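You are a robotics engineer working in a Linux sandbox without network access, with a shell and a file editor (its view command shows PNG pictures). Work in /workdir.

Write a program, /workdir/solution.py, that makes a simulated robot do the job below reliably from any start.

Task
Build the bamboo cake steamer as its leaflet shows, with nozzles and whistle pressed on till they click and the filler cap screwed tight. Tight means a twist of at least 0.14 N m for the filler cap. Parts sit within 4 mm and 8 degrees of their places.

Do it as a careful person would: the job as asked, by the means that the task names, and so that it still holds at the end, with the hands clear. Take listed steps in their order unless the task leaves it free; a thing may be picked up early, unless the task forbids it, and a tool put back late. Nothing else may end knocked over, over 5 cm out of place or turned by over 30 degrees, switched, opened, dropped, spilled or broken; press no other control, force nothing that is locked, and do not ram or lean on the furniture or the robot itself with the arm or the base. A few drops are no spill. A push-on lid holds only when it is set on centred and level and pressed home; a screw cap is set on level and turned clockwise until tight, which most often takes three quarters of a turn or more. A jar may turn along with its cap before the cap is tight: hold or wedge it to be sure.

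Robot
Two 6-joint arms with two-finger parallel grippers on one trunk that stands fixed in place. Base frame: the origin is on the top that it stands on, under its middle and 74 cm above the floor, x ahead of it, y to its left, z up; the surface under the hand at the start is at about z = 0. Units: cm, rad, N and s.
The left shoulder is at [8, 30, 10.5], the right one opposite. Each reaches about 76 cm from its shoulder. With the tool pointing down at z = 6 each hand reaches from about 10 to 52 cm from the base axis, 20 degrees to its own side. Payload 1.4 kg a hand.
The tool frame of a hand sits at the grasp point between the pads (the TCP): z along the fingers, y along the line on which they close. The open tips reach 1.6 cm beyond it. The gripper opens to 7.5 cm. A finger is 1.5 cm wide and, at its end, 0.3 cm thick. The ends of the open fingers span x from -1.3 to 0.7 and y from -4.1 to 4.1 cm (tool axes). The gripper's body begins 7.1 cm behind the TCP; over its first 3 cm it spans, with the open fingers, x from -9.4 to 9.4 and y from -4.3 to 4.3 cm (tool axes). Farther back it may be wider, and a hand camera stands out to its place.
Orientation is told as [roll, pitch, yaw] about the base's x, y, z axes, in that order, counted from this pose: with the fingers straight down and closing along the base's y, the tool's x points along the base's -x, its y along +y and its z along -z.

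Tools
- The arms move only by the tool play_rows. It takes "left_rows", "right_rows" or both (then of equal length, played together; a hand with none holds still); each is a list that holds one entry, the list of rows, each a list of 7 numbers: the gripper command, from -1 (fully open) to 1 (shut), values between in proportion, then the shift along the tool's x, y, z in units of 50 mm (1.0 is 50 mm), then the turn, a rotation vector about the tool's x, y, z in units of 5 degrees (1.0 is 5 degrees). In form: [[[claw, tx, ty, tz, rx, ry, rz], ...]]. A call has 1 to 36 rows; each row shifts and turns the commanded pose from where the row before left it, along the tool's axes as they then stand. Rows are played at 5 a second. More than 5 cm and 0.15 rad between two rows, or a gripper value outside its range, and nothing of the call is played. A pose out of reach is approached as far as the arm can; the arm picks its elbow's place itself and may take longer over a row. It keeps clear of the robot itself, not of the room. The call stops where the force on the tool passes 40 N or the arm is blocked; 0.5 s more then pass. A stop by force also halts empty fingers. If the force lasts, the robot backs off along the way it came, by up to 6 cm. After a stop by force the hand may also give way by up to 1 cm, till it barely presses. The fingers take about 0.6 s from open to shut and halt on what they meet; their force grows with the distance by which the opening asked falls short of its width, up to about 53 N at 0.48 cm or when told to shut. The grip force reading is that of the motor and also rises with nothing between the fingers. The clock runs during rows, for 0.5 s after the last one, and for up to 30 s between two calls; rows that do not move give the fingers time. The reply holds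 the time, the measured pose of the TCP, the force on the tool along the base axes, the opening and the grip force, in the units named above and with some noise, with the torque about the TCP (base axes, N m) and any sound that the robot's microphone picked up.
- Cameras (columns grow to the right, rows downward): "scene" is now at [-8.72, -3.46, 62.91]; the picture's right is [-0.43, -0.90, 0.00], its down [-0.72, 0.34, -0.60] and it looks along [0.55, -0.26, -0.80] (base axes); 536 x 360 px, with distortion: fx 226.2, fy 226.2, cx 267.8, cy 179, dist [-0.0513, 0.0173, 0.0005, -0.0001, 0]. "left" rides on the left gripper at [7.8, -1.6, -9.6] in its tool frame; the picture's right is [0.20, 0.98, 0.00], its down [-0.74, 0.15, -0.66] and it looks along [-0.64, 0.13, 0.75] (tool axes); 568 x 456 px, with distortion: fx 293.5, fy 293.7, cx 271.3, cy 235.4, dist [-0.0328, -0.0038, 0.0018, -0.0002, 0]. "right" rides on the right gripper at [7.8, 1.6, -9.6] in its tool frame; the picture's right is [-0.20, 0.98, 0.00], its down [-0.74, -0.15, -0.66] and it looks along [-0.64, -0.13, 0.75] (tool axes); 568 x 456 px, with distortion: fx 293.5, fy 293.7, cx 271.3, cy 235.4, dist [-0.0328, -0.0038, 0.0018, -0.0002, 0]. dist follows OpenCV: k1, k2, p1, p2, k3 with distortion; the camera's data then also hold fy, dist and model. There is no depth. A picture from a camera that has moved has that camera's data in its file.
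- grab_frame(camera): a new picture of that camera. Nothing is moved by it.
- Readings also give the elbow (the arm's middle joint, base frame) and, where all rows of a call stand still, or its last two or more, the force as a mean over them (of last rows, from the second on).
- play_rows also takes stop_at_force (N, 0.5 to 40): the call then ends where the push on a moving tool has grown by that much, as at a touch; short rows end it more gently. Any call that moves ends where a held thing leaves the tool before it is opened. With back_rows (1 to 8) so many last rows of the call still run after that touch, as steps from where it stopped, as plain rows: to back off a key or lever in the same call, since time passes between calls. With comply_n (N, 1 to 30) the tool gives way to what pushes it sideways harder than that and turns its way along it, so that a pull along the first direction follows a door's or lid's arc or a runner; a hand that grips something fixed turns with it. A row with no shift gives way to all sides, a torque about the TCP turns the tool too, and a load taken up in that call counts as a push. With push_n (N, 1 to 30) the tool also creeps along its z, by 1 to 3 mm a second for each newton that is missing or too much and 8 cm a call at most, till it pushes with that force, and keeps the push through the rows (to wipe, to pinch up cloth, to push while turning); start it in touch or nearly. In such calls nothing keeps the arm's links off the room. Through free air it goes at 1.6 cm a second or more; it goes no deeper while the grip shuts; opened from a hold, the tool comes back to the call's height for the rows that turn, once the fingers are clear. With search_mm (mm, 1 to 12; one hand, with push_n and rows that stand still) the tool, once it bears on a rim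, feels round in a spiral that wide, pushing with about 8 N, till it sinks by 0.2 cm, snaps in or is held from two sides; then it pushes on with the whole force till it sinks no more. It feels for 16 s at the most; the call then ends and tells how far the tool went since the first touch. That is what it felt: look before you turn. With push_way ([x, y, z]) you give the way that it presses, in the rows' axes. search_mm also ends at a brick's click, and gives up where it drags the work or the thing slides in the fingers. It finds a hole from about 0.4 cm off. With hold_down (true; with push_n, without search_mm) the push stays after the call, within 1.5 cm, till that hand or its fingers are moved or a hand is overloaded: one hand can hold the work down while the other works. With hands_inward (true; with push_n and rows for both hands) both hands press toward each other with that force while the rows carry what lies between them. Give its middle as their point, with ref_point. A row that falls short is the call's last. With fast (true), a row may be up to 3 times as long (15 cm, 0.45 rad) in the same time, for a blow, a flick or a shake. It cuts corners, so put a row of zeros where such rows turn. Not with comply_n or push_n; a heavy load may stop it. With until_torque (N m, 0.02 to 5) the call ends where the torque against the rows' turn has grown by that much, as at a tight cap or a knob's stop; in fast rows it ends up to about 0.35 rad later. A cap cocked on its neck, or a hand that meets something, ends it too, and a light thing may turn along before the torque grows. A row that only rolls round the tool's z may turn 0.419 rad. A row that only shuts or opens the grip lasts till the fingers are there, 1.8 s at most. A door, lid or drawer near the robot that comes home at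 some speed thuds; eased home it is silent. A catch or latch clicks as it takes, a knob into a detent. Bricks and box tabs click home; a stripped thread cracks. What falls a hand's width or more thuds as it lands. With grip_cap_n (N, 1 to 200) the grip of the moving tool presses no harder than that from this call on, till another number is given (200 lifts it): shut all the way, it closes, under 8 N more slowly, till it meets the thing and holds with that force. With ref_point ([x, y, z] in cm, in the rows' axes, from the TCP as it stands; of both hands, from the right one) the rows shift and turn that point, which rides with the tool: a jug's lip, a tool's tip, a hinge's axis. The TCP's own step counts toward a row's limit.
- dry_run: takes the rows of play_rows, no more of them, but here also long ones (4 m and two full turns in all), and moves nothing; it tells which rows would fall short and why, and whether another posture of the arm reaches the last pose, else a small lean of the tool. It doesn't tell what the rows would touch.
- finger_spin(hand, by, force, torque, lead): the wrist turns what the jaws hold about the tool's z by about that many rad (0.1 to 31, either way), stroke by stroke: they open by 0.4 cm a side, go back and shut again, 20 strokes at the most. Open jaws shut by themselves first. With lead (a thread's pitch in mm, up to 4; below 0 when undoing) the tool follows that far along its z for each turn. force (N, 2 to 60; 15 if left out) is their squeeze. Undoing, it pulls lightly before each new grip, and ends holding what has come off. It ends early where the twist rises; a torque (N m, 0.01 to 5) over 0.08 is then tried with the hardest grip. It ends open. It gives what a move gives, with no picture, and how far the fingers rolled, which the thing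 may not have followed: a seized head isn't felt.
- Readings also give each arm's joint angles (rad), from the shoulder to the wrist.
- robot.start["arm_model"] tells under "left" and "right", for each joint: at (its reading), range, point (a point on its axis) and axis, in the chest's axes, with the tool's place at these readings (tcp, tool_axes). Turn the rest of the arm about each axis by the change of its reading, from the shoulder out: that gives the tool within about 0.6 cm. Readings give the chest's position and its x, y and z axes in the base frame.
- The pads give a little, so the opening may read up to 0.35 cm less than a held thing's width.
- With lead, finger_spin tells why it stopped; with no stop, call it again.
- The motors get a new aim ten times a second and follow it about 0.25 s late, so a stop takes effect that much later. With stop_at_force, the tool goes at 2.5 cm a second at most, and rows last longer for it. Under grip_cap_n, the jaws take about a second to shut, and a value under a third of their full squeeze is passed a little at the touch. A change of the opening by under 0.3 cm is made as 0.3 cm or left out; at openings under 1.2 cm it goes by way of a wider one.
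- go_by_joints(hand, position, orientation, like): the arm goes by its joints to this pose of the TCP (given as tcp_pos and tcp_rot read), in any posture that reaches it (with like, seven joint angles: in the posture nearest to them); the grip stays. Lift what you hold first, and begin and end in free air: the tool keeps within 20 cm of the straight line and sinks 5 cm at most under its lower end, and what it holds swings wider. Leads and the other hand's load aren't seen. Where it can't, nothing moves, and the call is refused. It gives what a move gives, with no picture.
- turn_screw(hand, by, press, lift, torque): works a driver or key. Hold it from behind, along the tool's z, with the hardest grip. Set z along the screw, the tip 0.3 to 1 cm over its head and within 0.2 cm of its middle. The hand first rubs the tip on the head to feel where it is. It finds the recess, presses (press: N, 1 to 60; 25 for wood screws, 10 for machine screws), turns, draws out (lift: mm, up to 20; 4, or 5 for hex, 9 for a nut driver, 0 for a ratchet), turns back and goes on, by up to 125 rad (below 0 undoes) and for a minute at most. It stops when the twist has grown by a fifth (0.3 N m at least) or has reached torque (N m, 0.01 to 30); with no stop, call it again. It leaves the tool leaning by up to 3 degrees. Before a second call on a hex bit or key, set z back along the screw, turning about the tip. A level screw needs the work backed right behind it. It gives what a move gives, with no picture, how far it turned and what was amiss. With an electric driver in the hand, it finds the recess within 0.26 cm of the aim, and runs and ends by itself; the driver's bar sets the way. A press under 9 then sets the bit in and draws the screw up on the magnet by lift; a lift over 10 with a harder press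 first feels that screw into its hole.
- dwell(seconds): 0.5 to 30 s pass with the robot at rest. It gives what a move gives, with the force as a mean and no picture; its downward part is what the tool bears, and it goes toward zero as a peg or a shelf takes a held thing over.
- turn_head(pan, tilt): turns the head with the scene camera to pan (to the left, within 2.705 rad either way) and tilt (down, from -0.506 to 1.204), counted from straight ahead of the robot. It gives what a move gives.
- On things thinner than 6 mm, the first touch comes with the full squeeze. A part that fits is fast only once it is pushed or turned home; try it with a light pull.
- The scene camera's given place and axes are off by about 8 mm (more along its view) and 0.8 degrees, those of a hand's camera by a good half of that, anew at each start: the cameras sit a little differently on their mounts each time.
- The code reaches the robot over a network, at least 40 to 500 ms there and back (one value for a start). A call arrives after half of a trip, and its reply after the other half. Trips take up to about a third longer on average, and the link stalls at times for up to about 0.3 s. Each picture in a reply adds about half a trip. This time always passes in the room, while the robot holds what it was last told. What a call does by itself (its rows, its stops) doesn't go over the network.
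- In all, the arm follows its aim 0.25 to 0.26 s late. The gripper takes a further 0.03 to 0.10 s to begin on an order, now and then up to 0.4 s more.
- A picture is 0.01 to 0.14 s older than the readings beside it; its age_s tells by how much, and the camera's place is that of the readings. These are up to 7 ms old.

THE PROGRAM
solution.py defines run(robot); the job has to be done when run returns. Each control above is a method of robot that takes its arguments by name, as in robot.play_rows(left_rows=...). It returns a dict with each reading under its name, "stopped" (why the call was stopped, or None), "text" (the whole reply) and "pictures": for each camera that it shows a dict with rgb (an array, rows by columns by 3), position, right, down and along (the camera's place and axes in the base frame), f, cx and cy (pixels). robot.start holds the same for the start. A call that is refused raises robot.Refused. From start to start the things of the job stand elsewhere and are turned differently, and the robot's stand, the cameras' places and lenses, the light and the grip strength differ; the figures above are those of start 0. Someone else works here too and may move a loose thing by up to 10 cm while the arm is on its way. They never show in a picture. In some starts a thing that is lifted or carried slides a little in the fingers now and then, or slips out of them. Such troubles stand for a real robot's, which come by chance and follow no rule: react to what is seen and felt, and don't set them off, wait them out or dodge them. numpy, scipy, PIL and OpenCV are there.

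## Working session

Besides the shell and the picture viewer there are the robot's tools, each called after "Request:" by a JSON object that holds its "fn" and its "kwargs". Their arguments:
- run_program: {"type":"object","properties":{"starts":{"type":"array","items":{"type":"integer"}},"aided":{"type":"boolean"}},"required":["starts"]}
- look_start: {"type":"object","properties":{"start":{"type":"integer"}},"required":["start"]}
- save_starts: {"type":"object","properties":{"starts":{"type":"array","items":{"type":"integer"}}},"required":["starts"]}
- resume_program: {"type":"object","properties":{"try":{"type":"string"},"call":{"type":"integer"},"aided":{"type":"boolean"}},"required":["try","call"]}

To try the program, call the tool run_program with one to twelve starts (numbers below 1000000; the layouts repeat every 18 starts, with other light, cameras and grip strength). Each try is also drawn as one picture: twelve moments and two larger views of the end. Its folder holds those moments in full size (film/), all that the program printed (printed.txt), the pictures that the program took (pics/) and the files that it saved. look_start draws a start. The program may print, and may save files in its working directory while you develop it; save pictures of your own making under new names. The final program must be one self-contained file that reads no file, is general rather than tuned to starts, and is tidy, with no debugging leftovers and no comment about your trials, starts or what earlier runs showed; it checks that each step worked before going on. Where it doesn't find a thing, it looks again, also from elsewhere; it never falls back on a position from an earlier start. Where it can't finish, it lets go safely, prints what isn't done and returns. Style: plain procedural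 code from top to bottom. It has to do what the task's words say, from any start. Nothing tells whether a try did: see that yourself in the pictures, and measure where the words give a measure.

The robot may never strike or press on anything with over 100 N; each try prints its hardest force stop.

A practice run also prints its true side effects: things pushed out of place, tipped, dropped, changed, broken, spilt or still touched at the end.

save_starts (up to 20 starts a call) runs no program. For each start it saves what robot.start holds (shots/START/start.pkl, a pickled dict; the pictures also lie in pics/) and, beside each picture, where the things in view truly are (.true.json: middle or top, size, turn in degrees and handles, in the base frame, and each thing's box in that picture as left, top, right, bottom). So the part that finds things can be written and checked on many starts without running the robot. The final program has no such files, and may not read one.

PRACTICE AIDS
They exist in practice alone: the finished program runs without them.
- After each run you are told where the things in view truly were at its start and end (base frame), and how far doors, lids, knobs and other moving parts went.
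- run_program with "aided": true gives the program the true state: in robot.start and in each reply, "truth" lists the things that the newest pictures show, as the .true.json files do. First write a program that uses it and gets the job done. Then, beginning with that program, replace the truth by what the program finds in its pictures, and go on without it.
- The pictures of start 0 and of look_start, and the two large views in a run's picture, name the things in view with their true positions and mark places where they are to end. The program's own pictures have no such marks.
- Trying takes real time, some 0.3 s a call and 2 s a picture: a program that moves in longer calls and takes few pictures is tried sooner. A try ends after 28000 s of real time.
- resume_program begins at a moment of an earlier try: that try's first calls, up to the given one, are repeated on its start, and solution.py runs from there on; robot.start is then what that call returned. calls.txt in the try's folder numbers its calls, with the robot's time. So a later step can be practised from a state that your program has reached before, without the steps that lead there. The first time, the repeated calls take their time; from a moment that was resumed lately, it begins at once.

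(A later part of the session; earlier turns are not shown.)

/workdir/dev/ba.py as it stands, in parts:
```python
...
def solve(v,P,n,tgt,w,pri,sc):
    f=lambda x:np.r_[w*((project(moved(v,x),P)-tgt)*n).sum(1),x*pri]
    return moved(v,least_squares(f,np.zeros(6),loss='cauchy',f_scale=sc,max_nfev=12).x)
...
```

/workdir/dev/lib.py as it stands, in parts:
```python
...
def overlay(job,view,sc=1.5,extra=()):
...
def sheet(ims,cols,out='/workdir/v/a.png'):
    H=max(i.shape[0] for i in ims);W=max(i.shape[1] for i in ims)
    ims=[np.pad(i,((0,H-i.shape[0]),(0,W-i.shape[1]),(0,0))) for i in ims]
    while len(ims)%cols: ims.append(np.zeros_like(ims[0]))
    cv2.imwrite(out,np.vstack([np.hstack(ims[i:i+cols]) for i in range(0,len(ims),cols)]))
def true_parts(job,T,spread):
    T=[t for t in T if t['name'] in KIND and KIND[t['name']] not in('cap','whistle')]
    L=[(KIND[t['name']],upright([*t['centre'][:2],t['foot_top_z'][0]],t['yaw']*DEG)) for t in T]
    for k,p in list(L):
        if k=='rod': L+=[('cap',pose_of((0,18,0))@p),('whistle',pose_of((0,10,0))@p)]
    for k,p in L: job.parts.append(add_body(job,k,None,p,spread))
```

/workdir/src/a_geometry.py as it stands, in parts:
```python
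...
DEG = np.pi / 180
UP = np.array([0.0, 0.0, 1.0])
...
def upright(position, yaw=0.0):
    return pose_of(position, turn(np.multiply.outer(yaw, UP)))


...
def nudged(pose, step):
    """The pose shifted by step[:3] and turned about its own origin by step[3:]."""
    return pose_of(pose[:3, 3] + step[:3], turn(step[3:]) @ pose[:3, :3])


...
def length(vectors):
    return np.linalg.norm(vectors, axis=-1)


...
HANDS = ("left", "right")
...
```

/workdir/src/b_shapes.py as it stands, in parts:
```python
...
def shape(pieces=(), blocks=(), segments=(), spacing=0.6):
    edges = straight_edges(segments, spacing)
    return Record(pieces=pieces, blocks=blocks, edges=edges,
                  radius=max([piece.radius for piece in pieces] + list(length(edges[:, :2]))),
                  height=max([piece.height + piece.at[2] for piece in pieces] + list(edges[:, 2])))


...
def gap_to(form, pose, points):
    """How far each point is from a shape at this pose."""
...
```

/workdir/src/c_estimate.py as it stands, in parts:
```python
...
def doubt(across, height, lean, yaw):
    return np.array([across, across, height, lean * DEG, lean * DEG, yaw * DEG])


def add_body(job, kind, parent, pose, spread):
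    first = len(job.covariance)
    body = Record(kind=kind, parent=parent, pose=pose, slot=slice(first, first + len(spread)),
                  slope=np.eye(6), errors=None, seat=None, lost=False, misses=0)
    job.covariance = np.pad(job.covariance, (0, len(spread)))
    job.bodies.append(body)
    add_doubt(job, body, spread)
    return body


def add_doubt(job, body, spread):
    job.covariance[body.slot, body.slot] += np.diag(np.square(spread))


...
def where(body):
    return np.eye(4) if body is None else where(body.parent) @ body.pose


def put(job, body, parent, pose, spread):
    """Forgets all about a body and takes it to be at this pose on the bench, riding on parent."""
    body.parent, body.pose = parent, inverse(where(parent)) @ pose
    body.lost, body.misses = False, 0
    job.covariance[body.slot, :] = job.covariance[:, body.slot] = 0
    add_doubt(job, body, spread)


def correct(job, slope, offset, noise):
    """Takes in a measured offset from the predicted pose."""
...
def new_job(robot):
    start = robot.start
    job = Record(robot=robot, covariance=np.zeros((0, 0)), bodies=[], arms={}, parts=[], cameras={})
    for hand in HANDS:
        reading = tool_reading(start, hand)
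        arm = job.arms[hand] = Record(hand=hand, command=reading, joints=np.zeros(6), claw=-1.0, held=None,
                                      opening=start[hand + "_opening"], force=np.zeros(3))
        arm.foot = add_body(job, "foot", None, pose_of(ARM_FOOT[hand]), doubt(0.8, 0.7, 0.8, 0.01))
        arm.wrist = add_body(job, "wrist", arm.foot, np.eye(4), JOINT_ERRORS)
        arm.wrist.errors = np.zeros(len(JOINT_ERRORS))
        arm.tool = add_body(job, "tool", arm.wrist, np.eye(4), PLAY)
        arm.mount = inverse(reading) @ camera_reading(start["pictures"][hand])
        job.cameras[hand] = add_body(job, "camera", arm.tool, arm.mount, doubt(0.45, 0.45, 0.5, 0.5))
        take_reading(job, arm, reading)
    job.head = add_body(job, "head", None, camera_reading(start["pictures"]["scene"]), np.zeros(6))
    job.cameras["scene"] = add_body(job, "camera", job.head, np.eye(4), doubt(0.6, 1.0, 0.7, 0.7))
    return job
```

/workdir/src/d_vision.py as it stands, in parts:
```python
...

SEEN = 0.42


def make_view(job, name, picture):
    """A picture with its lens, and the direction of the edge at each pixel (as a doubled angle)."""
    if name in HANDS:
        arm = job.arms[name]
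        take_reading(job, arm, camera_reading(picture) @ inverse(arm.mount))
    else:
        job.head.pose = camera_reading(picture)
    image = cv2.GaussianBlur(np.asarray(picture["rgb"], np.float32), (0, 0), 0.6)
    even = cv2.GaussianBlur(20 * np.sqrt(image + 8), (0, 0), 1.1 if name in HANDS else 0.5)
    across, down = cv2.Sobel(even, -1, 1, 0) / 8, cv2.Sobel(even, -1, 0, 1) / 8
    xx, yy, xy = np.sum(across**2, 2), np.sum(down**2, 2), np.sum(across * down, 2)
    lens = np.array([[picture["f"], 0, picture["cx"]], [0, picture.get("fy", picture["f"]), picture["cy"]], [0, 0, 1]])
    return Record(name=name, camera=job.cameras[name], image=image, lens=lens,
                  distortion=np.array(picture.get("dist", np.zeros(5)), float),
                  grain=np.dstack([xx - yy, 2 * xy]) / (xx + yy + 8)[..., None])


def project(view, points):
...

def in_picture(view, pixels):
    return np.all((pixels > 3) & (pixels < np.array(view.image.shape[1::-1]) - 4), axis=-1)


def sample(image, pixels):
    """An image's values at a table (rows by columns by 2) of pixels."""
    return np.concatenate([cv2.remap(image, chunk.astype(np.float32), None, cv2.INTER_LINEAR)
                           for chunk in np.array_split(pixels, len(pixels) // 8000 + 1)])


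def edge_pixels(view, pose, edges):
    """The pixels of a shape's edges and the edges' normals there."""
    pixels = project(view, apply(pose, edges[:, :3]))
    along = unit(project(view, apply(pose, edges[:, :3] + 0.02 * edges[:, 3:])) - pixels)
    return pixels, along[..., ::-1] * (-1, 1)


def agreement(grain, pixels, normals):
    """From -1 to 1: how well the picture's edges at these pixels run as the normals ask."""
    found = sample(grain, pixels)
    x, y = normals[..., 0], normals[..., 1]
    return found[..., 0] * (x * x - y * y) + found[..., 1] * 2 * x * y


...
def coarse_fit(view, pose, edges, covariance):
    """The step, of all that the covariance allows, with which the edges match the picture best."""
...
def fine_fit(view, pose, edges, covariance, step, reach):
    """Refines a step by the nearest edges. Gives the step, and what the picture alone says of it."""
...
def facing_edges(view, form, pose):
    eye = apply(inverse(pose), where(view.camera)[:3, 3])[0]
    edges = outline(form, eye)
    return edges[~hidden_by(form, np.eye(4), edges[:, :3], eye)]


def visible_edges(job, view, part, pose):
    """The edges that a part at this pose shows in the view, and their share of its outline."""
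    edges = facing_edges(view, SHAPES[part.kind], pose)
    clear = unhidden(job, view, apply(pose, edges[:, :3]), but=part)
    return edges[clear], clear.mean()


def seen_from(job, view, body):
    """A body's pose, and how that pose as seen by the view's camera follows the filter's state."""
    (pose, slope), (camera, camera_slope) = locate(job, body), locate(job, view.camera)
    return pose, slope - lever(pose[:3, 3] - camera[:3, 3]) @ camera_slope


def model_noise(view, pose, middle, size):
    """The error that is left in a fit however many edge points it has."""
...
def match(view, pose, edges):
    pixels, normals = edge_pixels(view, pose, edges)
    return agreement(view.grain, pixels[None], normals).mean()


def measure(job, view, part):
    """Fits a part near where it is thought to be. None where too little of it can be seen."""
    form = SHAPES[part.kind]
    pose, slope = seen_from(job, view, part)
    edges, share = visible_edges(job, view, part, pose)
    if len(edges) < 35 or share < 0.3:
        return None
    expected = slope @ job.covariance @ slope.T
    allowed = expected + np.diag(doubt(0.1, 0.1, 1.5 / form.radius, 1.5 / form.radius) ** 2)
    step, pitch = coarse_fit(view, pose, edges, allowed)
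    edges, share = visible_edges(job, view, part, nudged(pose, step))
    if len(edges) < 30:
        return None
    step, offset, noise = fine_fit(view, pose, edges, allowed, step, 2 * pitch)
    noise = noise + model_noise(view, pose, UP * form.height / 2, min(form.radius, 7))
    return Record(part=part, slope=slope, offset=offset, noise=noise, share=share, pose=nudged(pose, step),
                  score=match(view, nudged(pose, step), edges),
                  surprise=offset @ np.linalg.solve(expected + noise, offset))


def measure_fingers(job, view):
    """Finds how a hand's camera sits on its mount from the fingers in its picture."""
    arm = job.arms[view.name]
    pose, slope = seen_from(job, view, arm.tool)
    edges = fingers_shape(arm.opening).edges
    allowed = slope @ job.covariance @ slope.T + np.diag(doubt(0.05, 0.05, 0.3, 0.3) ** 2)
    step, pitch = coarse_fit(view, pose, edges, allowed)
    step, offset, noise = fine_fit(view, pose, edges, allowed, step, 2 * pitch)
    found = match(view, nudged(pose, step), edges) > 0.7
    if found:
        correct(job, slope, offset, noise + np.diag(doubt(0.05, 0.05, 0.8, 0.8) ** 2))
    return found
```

View /workdir/v/a.png

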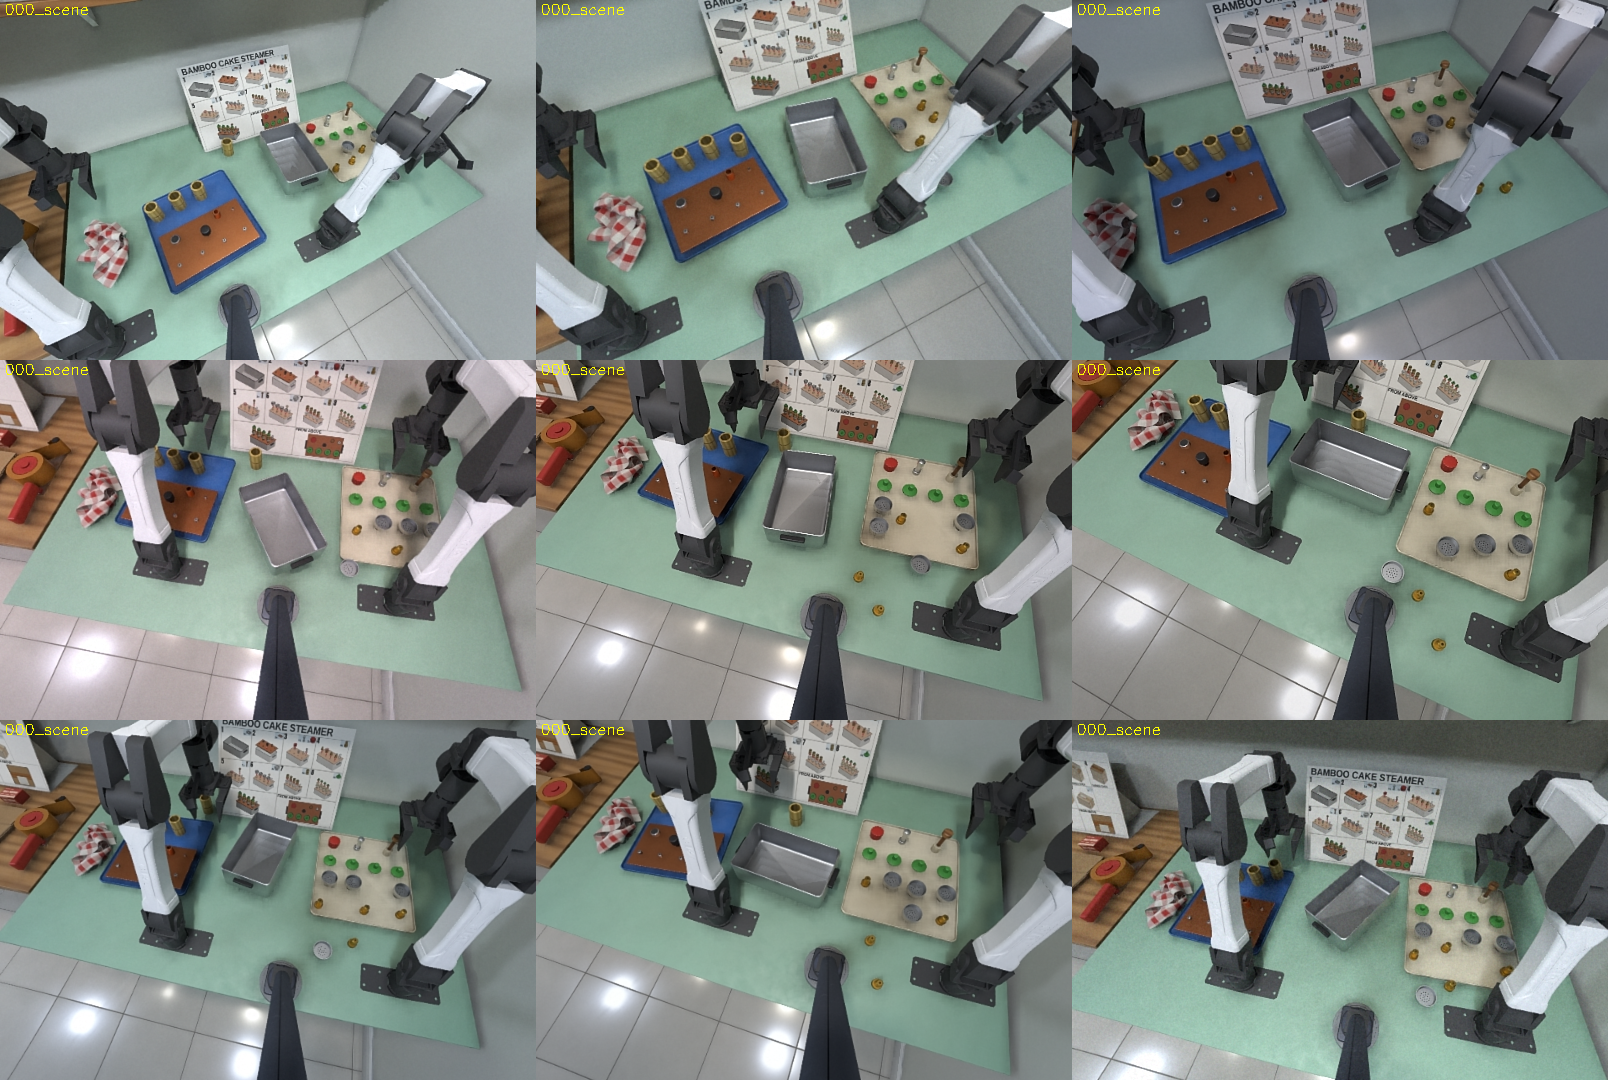

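```bash
cd /workdir && python3 - <<'E'
import re
s=open('src/c_estimate.py').read()
s=s.replace('''    job.covariance[body.slot, body.slot] += np.diag(np.square(spread))
''','''    """Makes a body's pose less sure, by a spread along and about its own axes."""
    root = np.kron(np.eye(2), body.pose[:3, :3]) * spread if len(spread) == 6 else np.diag(spread)
    job.covariance[body.slot, body.slot] += root @ root.T
''')
s=s.replace("parts=[], cameras={})","parts=[], cameras={}, overviews=[])")
s=s.replace('''doubt(0.6, 1.0, 0.7, 0.7))
''','''doubt(0.6, 1.0, 0.7, 0.7))
    for kind in ["boiler", "deck", "cap", "rod", "whistle"] + 4 * ["tube", "stopper", "nozzle", "cup"]:
        job.parts.append(add_body(job, kind, None, np.eye(4), np.zeros(6)))
    job.boiler, job.deck = job.parts[:2]
''').replace("lost=False, misses=0)","lost=True, misses=0)")
open('src/c_estimate.py','w').write(s)
s=open('src/d_vision.py').read()
a=s.index('def measure(job'); b=s.index('def measure_fingers')
s=s[:a]+'''def measure(job, view, part, allowed=None):
    """Fits a part near where it is thought to be. None where too little of it can be seen."""
    form = SHAPES[part.kind]
    pose, slope = seen_from(job, view, part)
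    edges, share = visible_edges(job, view, part, pose)
    if len(edges) < 35 or share < 0.3:
        return None
    expected = slope @ job.covariance @ slope.T
    if allowed is None:
        allowed = expected + np.diag(doubt(0.1, 0.1, 1.5 / form.radius, 1.5 / form.radius) ** 2)
    step, pitch = coarse_fit(view, pose, edges, allowed)
    edges, share = visible_edges(job, view, part, nudged(pose, step))
    if len(edges) < 30:
        return None
    step, offset, noise = fine_fit(view, pose, edges, allowed, step, 2 * pitch)
    noise = noise + model_noise(view, pose, UP * form.height / 2, min(form.radius, 7))
    return Record(slope=slope, offset=offset, noise=noise, share=share, pose=nudged(pose, step),
                  score=match(view, nudged(pose, step), edges),
                  surprise=offset @ np.linalg.solve(expected + noise, offset))


'''+s[b:]
s=s.replace('''    return Record(name=name, camera=job.cameras[name], image=image, lens=lens,
''','''    return Record(name=name, camera=job.cameras[name], head=job.head.pose, image=image, tint=tints(image), lens=lens,
''')
s=s.replace('''SEEN = 0.42

''','''# Colours as log(red / green) and log(blue / green), and by how much each of the two may be off.
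TINTS = {
    "bench": (-0.2, -0.1, 0.08, 0.08), "cream": (0.03, -0.12, 0.07, 0.07), "blue": (-0.46, 0.46, 0.3, 0.27),
    "boiler": (-0.02, 0.035, 0.1, 0.08), "deck": (0.48, -0.47, 0.17, 0.2), "cap": (1.05, -0.13, 0.4, 0.2),
    "whistle": (-0.01, -0.01, 0.09, 0.07), "nozzle": (0.24, -1.0, 0.2, 0.45), "rod": (0.28, -0.35, 0.11, 0.13),
    "cup": (-0.02, 0.035, 0.1, 0.07), "tube": (0.12, -0.46, 0.11, 0.18), "stopper": (-0.6, -0.63, 0.3, 0.28),
}


def tints(image):
    """Each pixel's colour, freed of the camera's cast by the green of the bench."""
    light = np.log(image + 4)
    tint = light[..., ::2] - light[..., 1:2]
    for _ in range(2):
        cast = (tint[::4, ::4] - np.float32(TINTS["bench"][:2])).reshape(-1, 2)
        green = length(cast) < 0.1
        if green.mean() > 0.04:
            tint -= np.median(cast[green], 0)
    return tint


def stain(view, *names):
    """A picture that is 1 where the view has one of the named colours."""
    return np.any([length((view.tint - TINTS[name][:2]) / TINTS[name][2:]) < 1 for name in names], 0).astype(np.float32)

''')
s=s.replace('''def in_picture(''','''def on_level(view, pixels, height):
    """The points at this height that the pixels show."""
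    camera = where(view.camera)
    flat = cv2.undistortPoints(pixels[:, None].astype(float), view.lens, view.distortion)[:, 0]
    rays = np.c_[flat, np.ones(len(flat))] @ camera[:3, :3].T
    return camera[:3, 3] + rays * (height - camera[2, 3]) / np.minimum(rays[:, 2:], -1e-3)


def in_picture(''')
open('src/d_vision.py','w').write(s)
E
cat > src/e_search.py <<'E'
# ---------------------------------------------------------------- finding the parts

FLOOR_CORNER = np.array([-15, -100])
FLOOR_CELLS = np.stack(np.meshgrid(np.arange(-15.0, 70), np.arange(-100.0, 100), [0.0], indexing="ij"), -1)[:, :, 0]
LARGE = ("boiler", "deck")

# Where a part shows its colour: how far from its axis, and at which two heights.
PATCHES = {"boiler": (4.5, 8, 8), "deck": (4.5, 1, 1), "cap": (0.9, 1, 2), "whistle": (0.3, 1, 4.4),
           "nozzle": (0.35, 0.8, 2.2), "rod": (0.5, 7.3, 7.8), "cup": (1, 2.6, 3), "tube": (0.9, 2, 4),
           "stopper": (0.9, 1.4, 2)}


def patch_points(kind):
    width, low, high = PATCHES[kind]
    return np.array(list(itertools.product((-width, 0, width), (-width, 0, width), (low, high))), float)


def largest_area(cells):
    """The rectangle round the largest connected area of a map."""
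    count, labels, sizes, _ = cv2.connectedComponentsWithStats(cells.astype(np.uint8))
    area = np.zeros(cells.shape, np.uint8)
    if count > 1:
        points = np.argwhere(labels == 1 + sizes[1:, cv2.CC_STAT_AREA].argmax())[:, ::-1]
        cv2.fillConvexPoly(area, cv2.boxPoints(cv2.minAreaRect(points.astype(np.float32))).round().astype(np.int32), 1)
    return area > 0


def map_floor(job):
    """Maps the bare bench, the trays and the bench's right end from the head camera's pictures."""
    seen = {names: np.zeros(FLOOR_CELLS.shape[:2], np.uint8) for names in (("bench",), ("cream",), ("blue", "deck"))}
    for view in job.overviews:
        job.head.pose = view.head
        for names, cells in seen.items():
            cells |= sample(stain(view, *names), project(view, FLOOR_CELLS)) > 0.5
    bare, cream, blue = [cv2.morphologyEx(cells, cv2.MORPH_OPEN, np.ones((3, 3))) > 0 for cells in seen.values()]
    bench = np.maximum.accumulate(bare, 0) & np.maximum.accumulate(bare[::-1], 0)[::-1]
    bench = cv2.morphologyEx(bench.astype(np.uint8), cv2.MORPH_CLOSE, np.ones((1, 15))) > 0
    cream, blue = largest_area(cream & bench), largest_area(blue & bench)
    job.floor = Record(bench=bench | cream | blue, trays=cream | blue, bare=bare & ~cream & ~blue,
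                       right=FLOOR_CELLS[0, np.argmax(bare.sum(0) > 15), 1],
                       back=np.max(FLOOR_CELLS[cream][:, 0], initial=44) + 5)


def on_map(cells, points):
    index = np.clip((points[..., :2] - FLOOR_CORNER).round(), 0, np.array(cells.shape) - 1).astype(int)
    return cells[index[..., 0], index[..., 1]]


def circle(radius, count=12, height=0.0):
    angle = np.linspace(0, 2 * np.pi, count, endpoint=False)
    return np.c_[radius * np.cos(angle), radius * np.sin(angle), 0 * angle + height]


def likely_spots(job, view, kind):
    """Free places on the bench or a tray at which the view has the colour of this kind of part."""
    form, colour = SHAPES[kind], stain(view, kind)
    stride = (2 if view.name in HANDS else 1) * (4 if kind in LARGE else 1)
    pixels = np.vstack([np.argwhere(colour[::stride, ::stride])[:, ::-1] * stride, (0, 0)])
    spots = on_level(view, pixels, PATCHES[kind][2] + TRAY_FLOOR / 2)
    spots[:, 2] = TRAY_FLOOR * on_map(job.floor.trays, spots)
    floor = stain(view, "bench", "cream", "blue")
    tests = [lambda: length(spots - where(view.camera)[:3, 3]) < (45 if view.name in HANDS else 130),
             lambda: on_map(job.floor.bench, spots) | (kind == "boiler") & (abs(spots[:, 0] - 30) < 22),
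             lambda: sample(colour, project(view, spots[:, None] + patch_points(kind))).mean(1) > 0.6,
             lambda: sample(floor, project(view, spots[:, None] + circle(form.radius + 1.5))).mean(1) > 0.25]
    for other in job.parts:
        if not other.lost:
            spots = spots[gap_to(SHAPES[other.kind], where(other), spots + UP) > 0.5]
    for test in tests:
        if len(spots):
            spots = spots[test()]
    return spots


def likely_poses(job, view, kind):
    """Poses at which the view has the colour and the outline of this kind of part, the best first."""
    form, spots = SHAPES[kind], likely_spots(job, view, kind)
    grain = cv2.GaussianBlur(view.grain, (0, 0), 2) if kind in LARGE else view.grain
    tiles = spots[:, :2] // (2 * form.radius + 1) @ (1, 1000)
    found = []
    for tile in np.unique(tiles):
        group = spots[tiles == tile]
        for yaw in np.arange(0, {"boiler": 180, "deck": 360}.get(kind, 1), 7.5) * DEG:
            edges = facing_edges(view, form, upright(group.mean(0), yaw))
            scores = agreement(grain, *edge_pixels(view, upright(group, yaw), edges[::len(edges) // 90 + 1])).mean(1)
            found.append((scores.max(), upright(group[scores.argmax()], yaw)))
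    return [pose for score, pose in sorted(found, key=lambda entry: -entry[0])[:6] if score > 0.15]


def search(job, view, part):
    """Looks all over a view for a part whose place is not known."""
    form, fits = SHAPES[part.kind], []
    spread = doubt(0.8, 0.1, 0.1, 4) if part.kind in LARGE else doubt(0.2, 0.03, 0.1, 0.1)
    for pose in likely_poses(job, view, part.kind):
        put(job, part, None, pose, doubt(4, 0.03, 0.1, 10))
        fit = measure(job, view, part, np.diag(spread**2))
        if fit and fit.share > 0.55:
            fits.append((fit.score, fit, pose))
    score, fit, pose = max(fits, key=lambda entry: entry[0], default=(0, None, None))
    part.lost = score < FOUND[view.name in HANDS][part.kind]
    part.score = score  # DEV
    if not part.lost:
        put(job, part, None, pose, doubt(4, 0.03, 0.1, 10))
        correct(job, fit.slope, fit.offset, fit.noise)
    return not part.lost


def search_all(job, view):
    for kind in ("deck", "boiler", "tube", "stopper", "cap", "nozzle", "rod", "cup", "whistle"):
        for part in job.parts:
            if part.kind == kind and part.lost and not search(job, view, part):
                break


FOUND = [dict.fromkeys(SHAPES, 0.3), dict.fromkeys(SHAPES, 0.5)]


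E
cd dev && cat > t8.py <<'E'
from lib import *
ims=[]
for i in map(int,sys.argv[1:]):
    st=pickle.load(open(f'../shots/{i}/start.pkl','rb')); job=new_job(Record(start=st))
    ref=new_job(Record(start=st)); ref.parts=[]; true_parts(ref,json.load(open(f'../shots/{i}/pics/000_scene.true.json'))['things'],np.zeros(6))
    t=time.process_time(); v=make_view(job,'scene',st['pictures']['scene']); job.overviews.append(v); map_floor(job); search_all(job,v)
    out={}
    for p in job.parts:
        d=min([length(q.pose[:2,3]-p.pose[:2,3])+5*abs(q.pose[2,3]-p.pose[2,3]) for q in ref.parts if q.kind==p.kind]+[99])
        if hasattr(p,'score'): out.setdefault(p.kind[:3],[]).append(('(%d)' if p.lost else '%d' if d<3 or p.kind=='nozzle' else '%d!')%(100*p.score))
    print(i,'%.1fs'%(time.process_time()-t),job.floor.right,job.floor.back,' '.join(k+' '+','.join(x) for k,x in out.items()))
    e=lambda m:project(v,FLOOR_CELLS[m&~(cv2.erode(m.astype(np.uint8),np.ones((3,3)))>0)])
    ims.append(overlay(job,v,1,[(e(job.floor.bench),(0,0,255)),(e(job.floor.trays),(255,0,255))]))
sheet(ims[:9],3)
E
python3 t8.py 0 7 8 9 13 16 11 14 4 1 2 3 5 6 10 12 15 17
```

```text
0 6.1s -88.0 60.0 boi 87 dec 68 cap 68 rod 53 whi (27) tub 85,85,83,70 sto 60!,59!,56!,(0) noz 52,47,45,(22) cup 64!,38!,33!,30!
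7 7.3s -88.0 57.0 boi 92 dec 63 cap 78 rod 57 whi 40 tub 90!,87!,85!,83! sto 69!,62!,60!,59! noz 53,39,(0) cup 57!,35!,35!,32!
8 7.4s -80.0 61.0 boi 86 dec 61 cap 79! rod 56 whi 42 tub 85,84,81,33 sto 64,71,63,60! noz 56,50,(0) cup 65!,35!,33!,32!
9 6.5s -58.0 51.0 boi 90 dec (10) cap 82 rod 49 whi 53! tub 79,72,41,33! sto 61,59,58,49 noz 60,56,(0) cup 74,62,54,39!
13 7.6s -48.0 60.0 boi 89 dec (0) cap 82 rod 52 whi 44 tub 77,68,33,(24) sto 71,65,62,60 noz 64,62,60,56 cup 72,65,63,54
16 6.0s -42.0 54.0 boi 87 dec 56 cap 83 rod 61 whi 47 tub 75!,67,30!,(0) sto 69,67,65,64 noz 65,64,64,63 cup 73,72,65,62
11 5.2s -48.0 58.0 boi 86 dec (0) cap 81 rod 36! whi 37 tub (0) sto 62,60,56,53 noz 64,62,61,59 cup 80,72,66,64
14 6.1s -44.0 49.0 boi 84 dec (22) cap 84 rod 57 whi 39 tub 80,55,39,(0) sto 62,61,60,58 noz 65,62,62,58 cup 70,67,65,65
4 5.0s -53.0 56.0 boi 83! dec (0) cap 84 rod (26) whi 45! tub 69,(20) sto 62,62,61,60 noz 61,61,59,(0) cup 74,71,63,58
1 4.7s -44.0 60.0 boi 86 dec (0) cap 81 rod 54 whi 35 tub (0) sto 62,61,61,55 noz 59,57,57,56 cup 69,68,64,61
2 6.3s -48.0 59.0 boi 76 dec (0) cap 81 rod 58 whi 45 tub 73,(0) sto 67,67,62,60 noz 62,61,58,57 cup 66,66,65,59
3 5.2s -49.0 58.0 boi 83 dec (0) cap 83 rod (22) whi 47 tub 82,50,31!,(0) sto 67,65,63,62 noz 70,61,59,58 cup 73,69,68,67
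5 5.1s -40.0 58.0 boi 83 dec (0) cap 81 rod 53 whi 35 tub 75,(0) sto 60,59,58,55 noz 62,61,60,58 cup 72,72,63,60
6 6.1s -48.0 49.0 boi 79! dec (0) cap 83! rod 30! whi 48 tub 77,66,(27) sto 66,63,62,59 noz 62,61,60,60 cup 73,71,68,64
10 5.7s -46.0 57.0 boi 88 dec (0) cap 83 rod 55 whi 50 tub 84,78,35!,(26) sto 66,65,63,62 noz 61,60,59,58 cup 70,68,65,65
12 5.1s -47.0 58.0 boi 86 dec (0) cap 82 rod (22) whi 46 tub 71,36,(23) sto 62,61,60,58 noz 60,59,57,54 cup 71,70,63,56
15 5.4s -44.0 49.0 boi 88 dec (0) cap 82! rod 52! whi 45! tub 78,73,39!,(24) sto 64!,61!,60!,59! noz 60,60,60,58 cup 69,68,67,63
17 6.0s -48.0 60.0 boi 80! dec (0) cap 80 rod 47 whi 42 tub 80,69,37,33 sto 64,61,59,59 noz 64,62,59,59 cup 71,67,64,58
```

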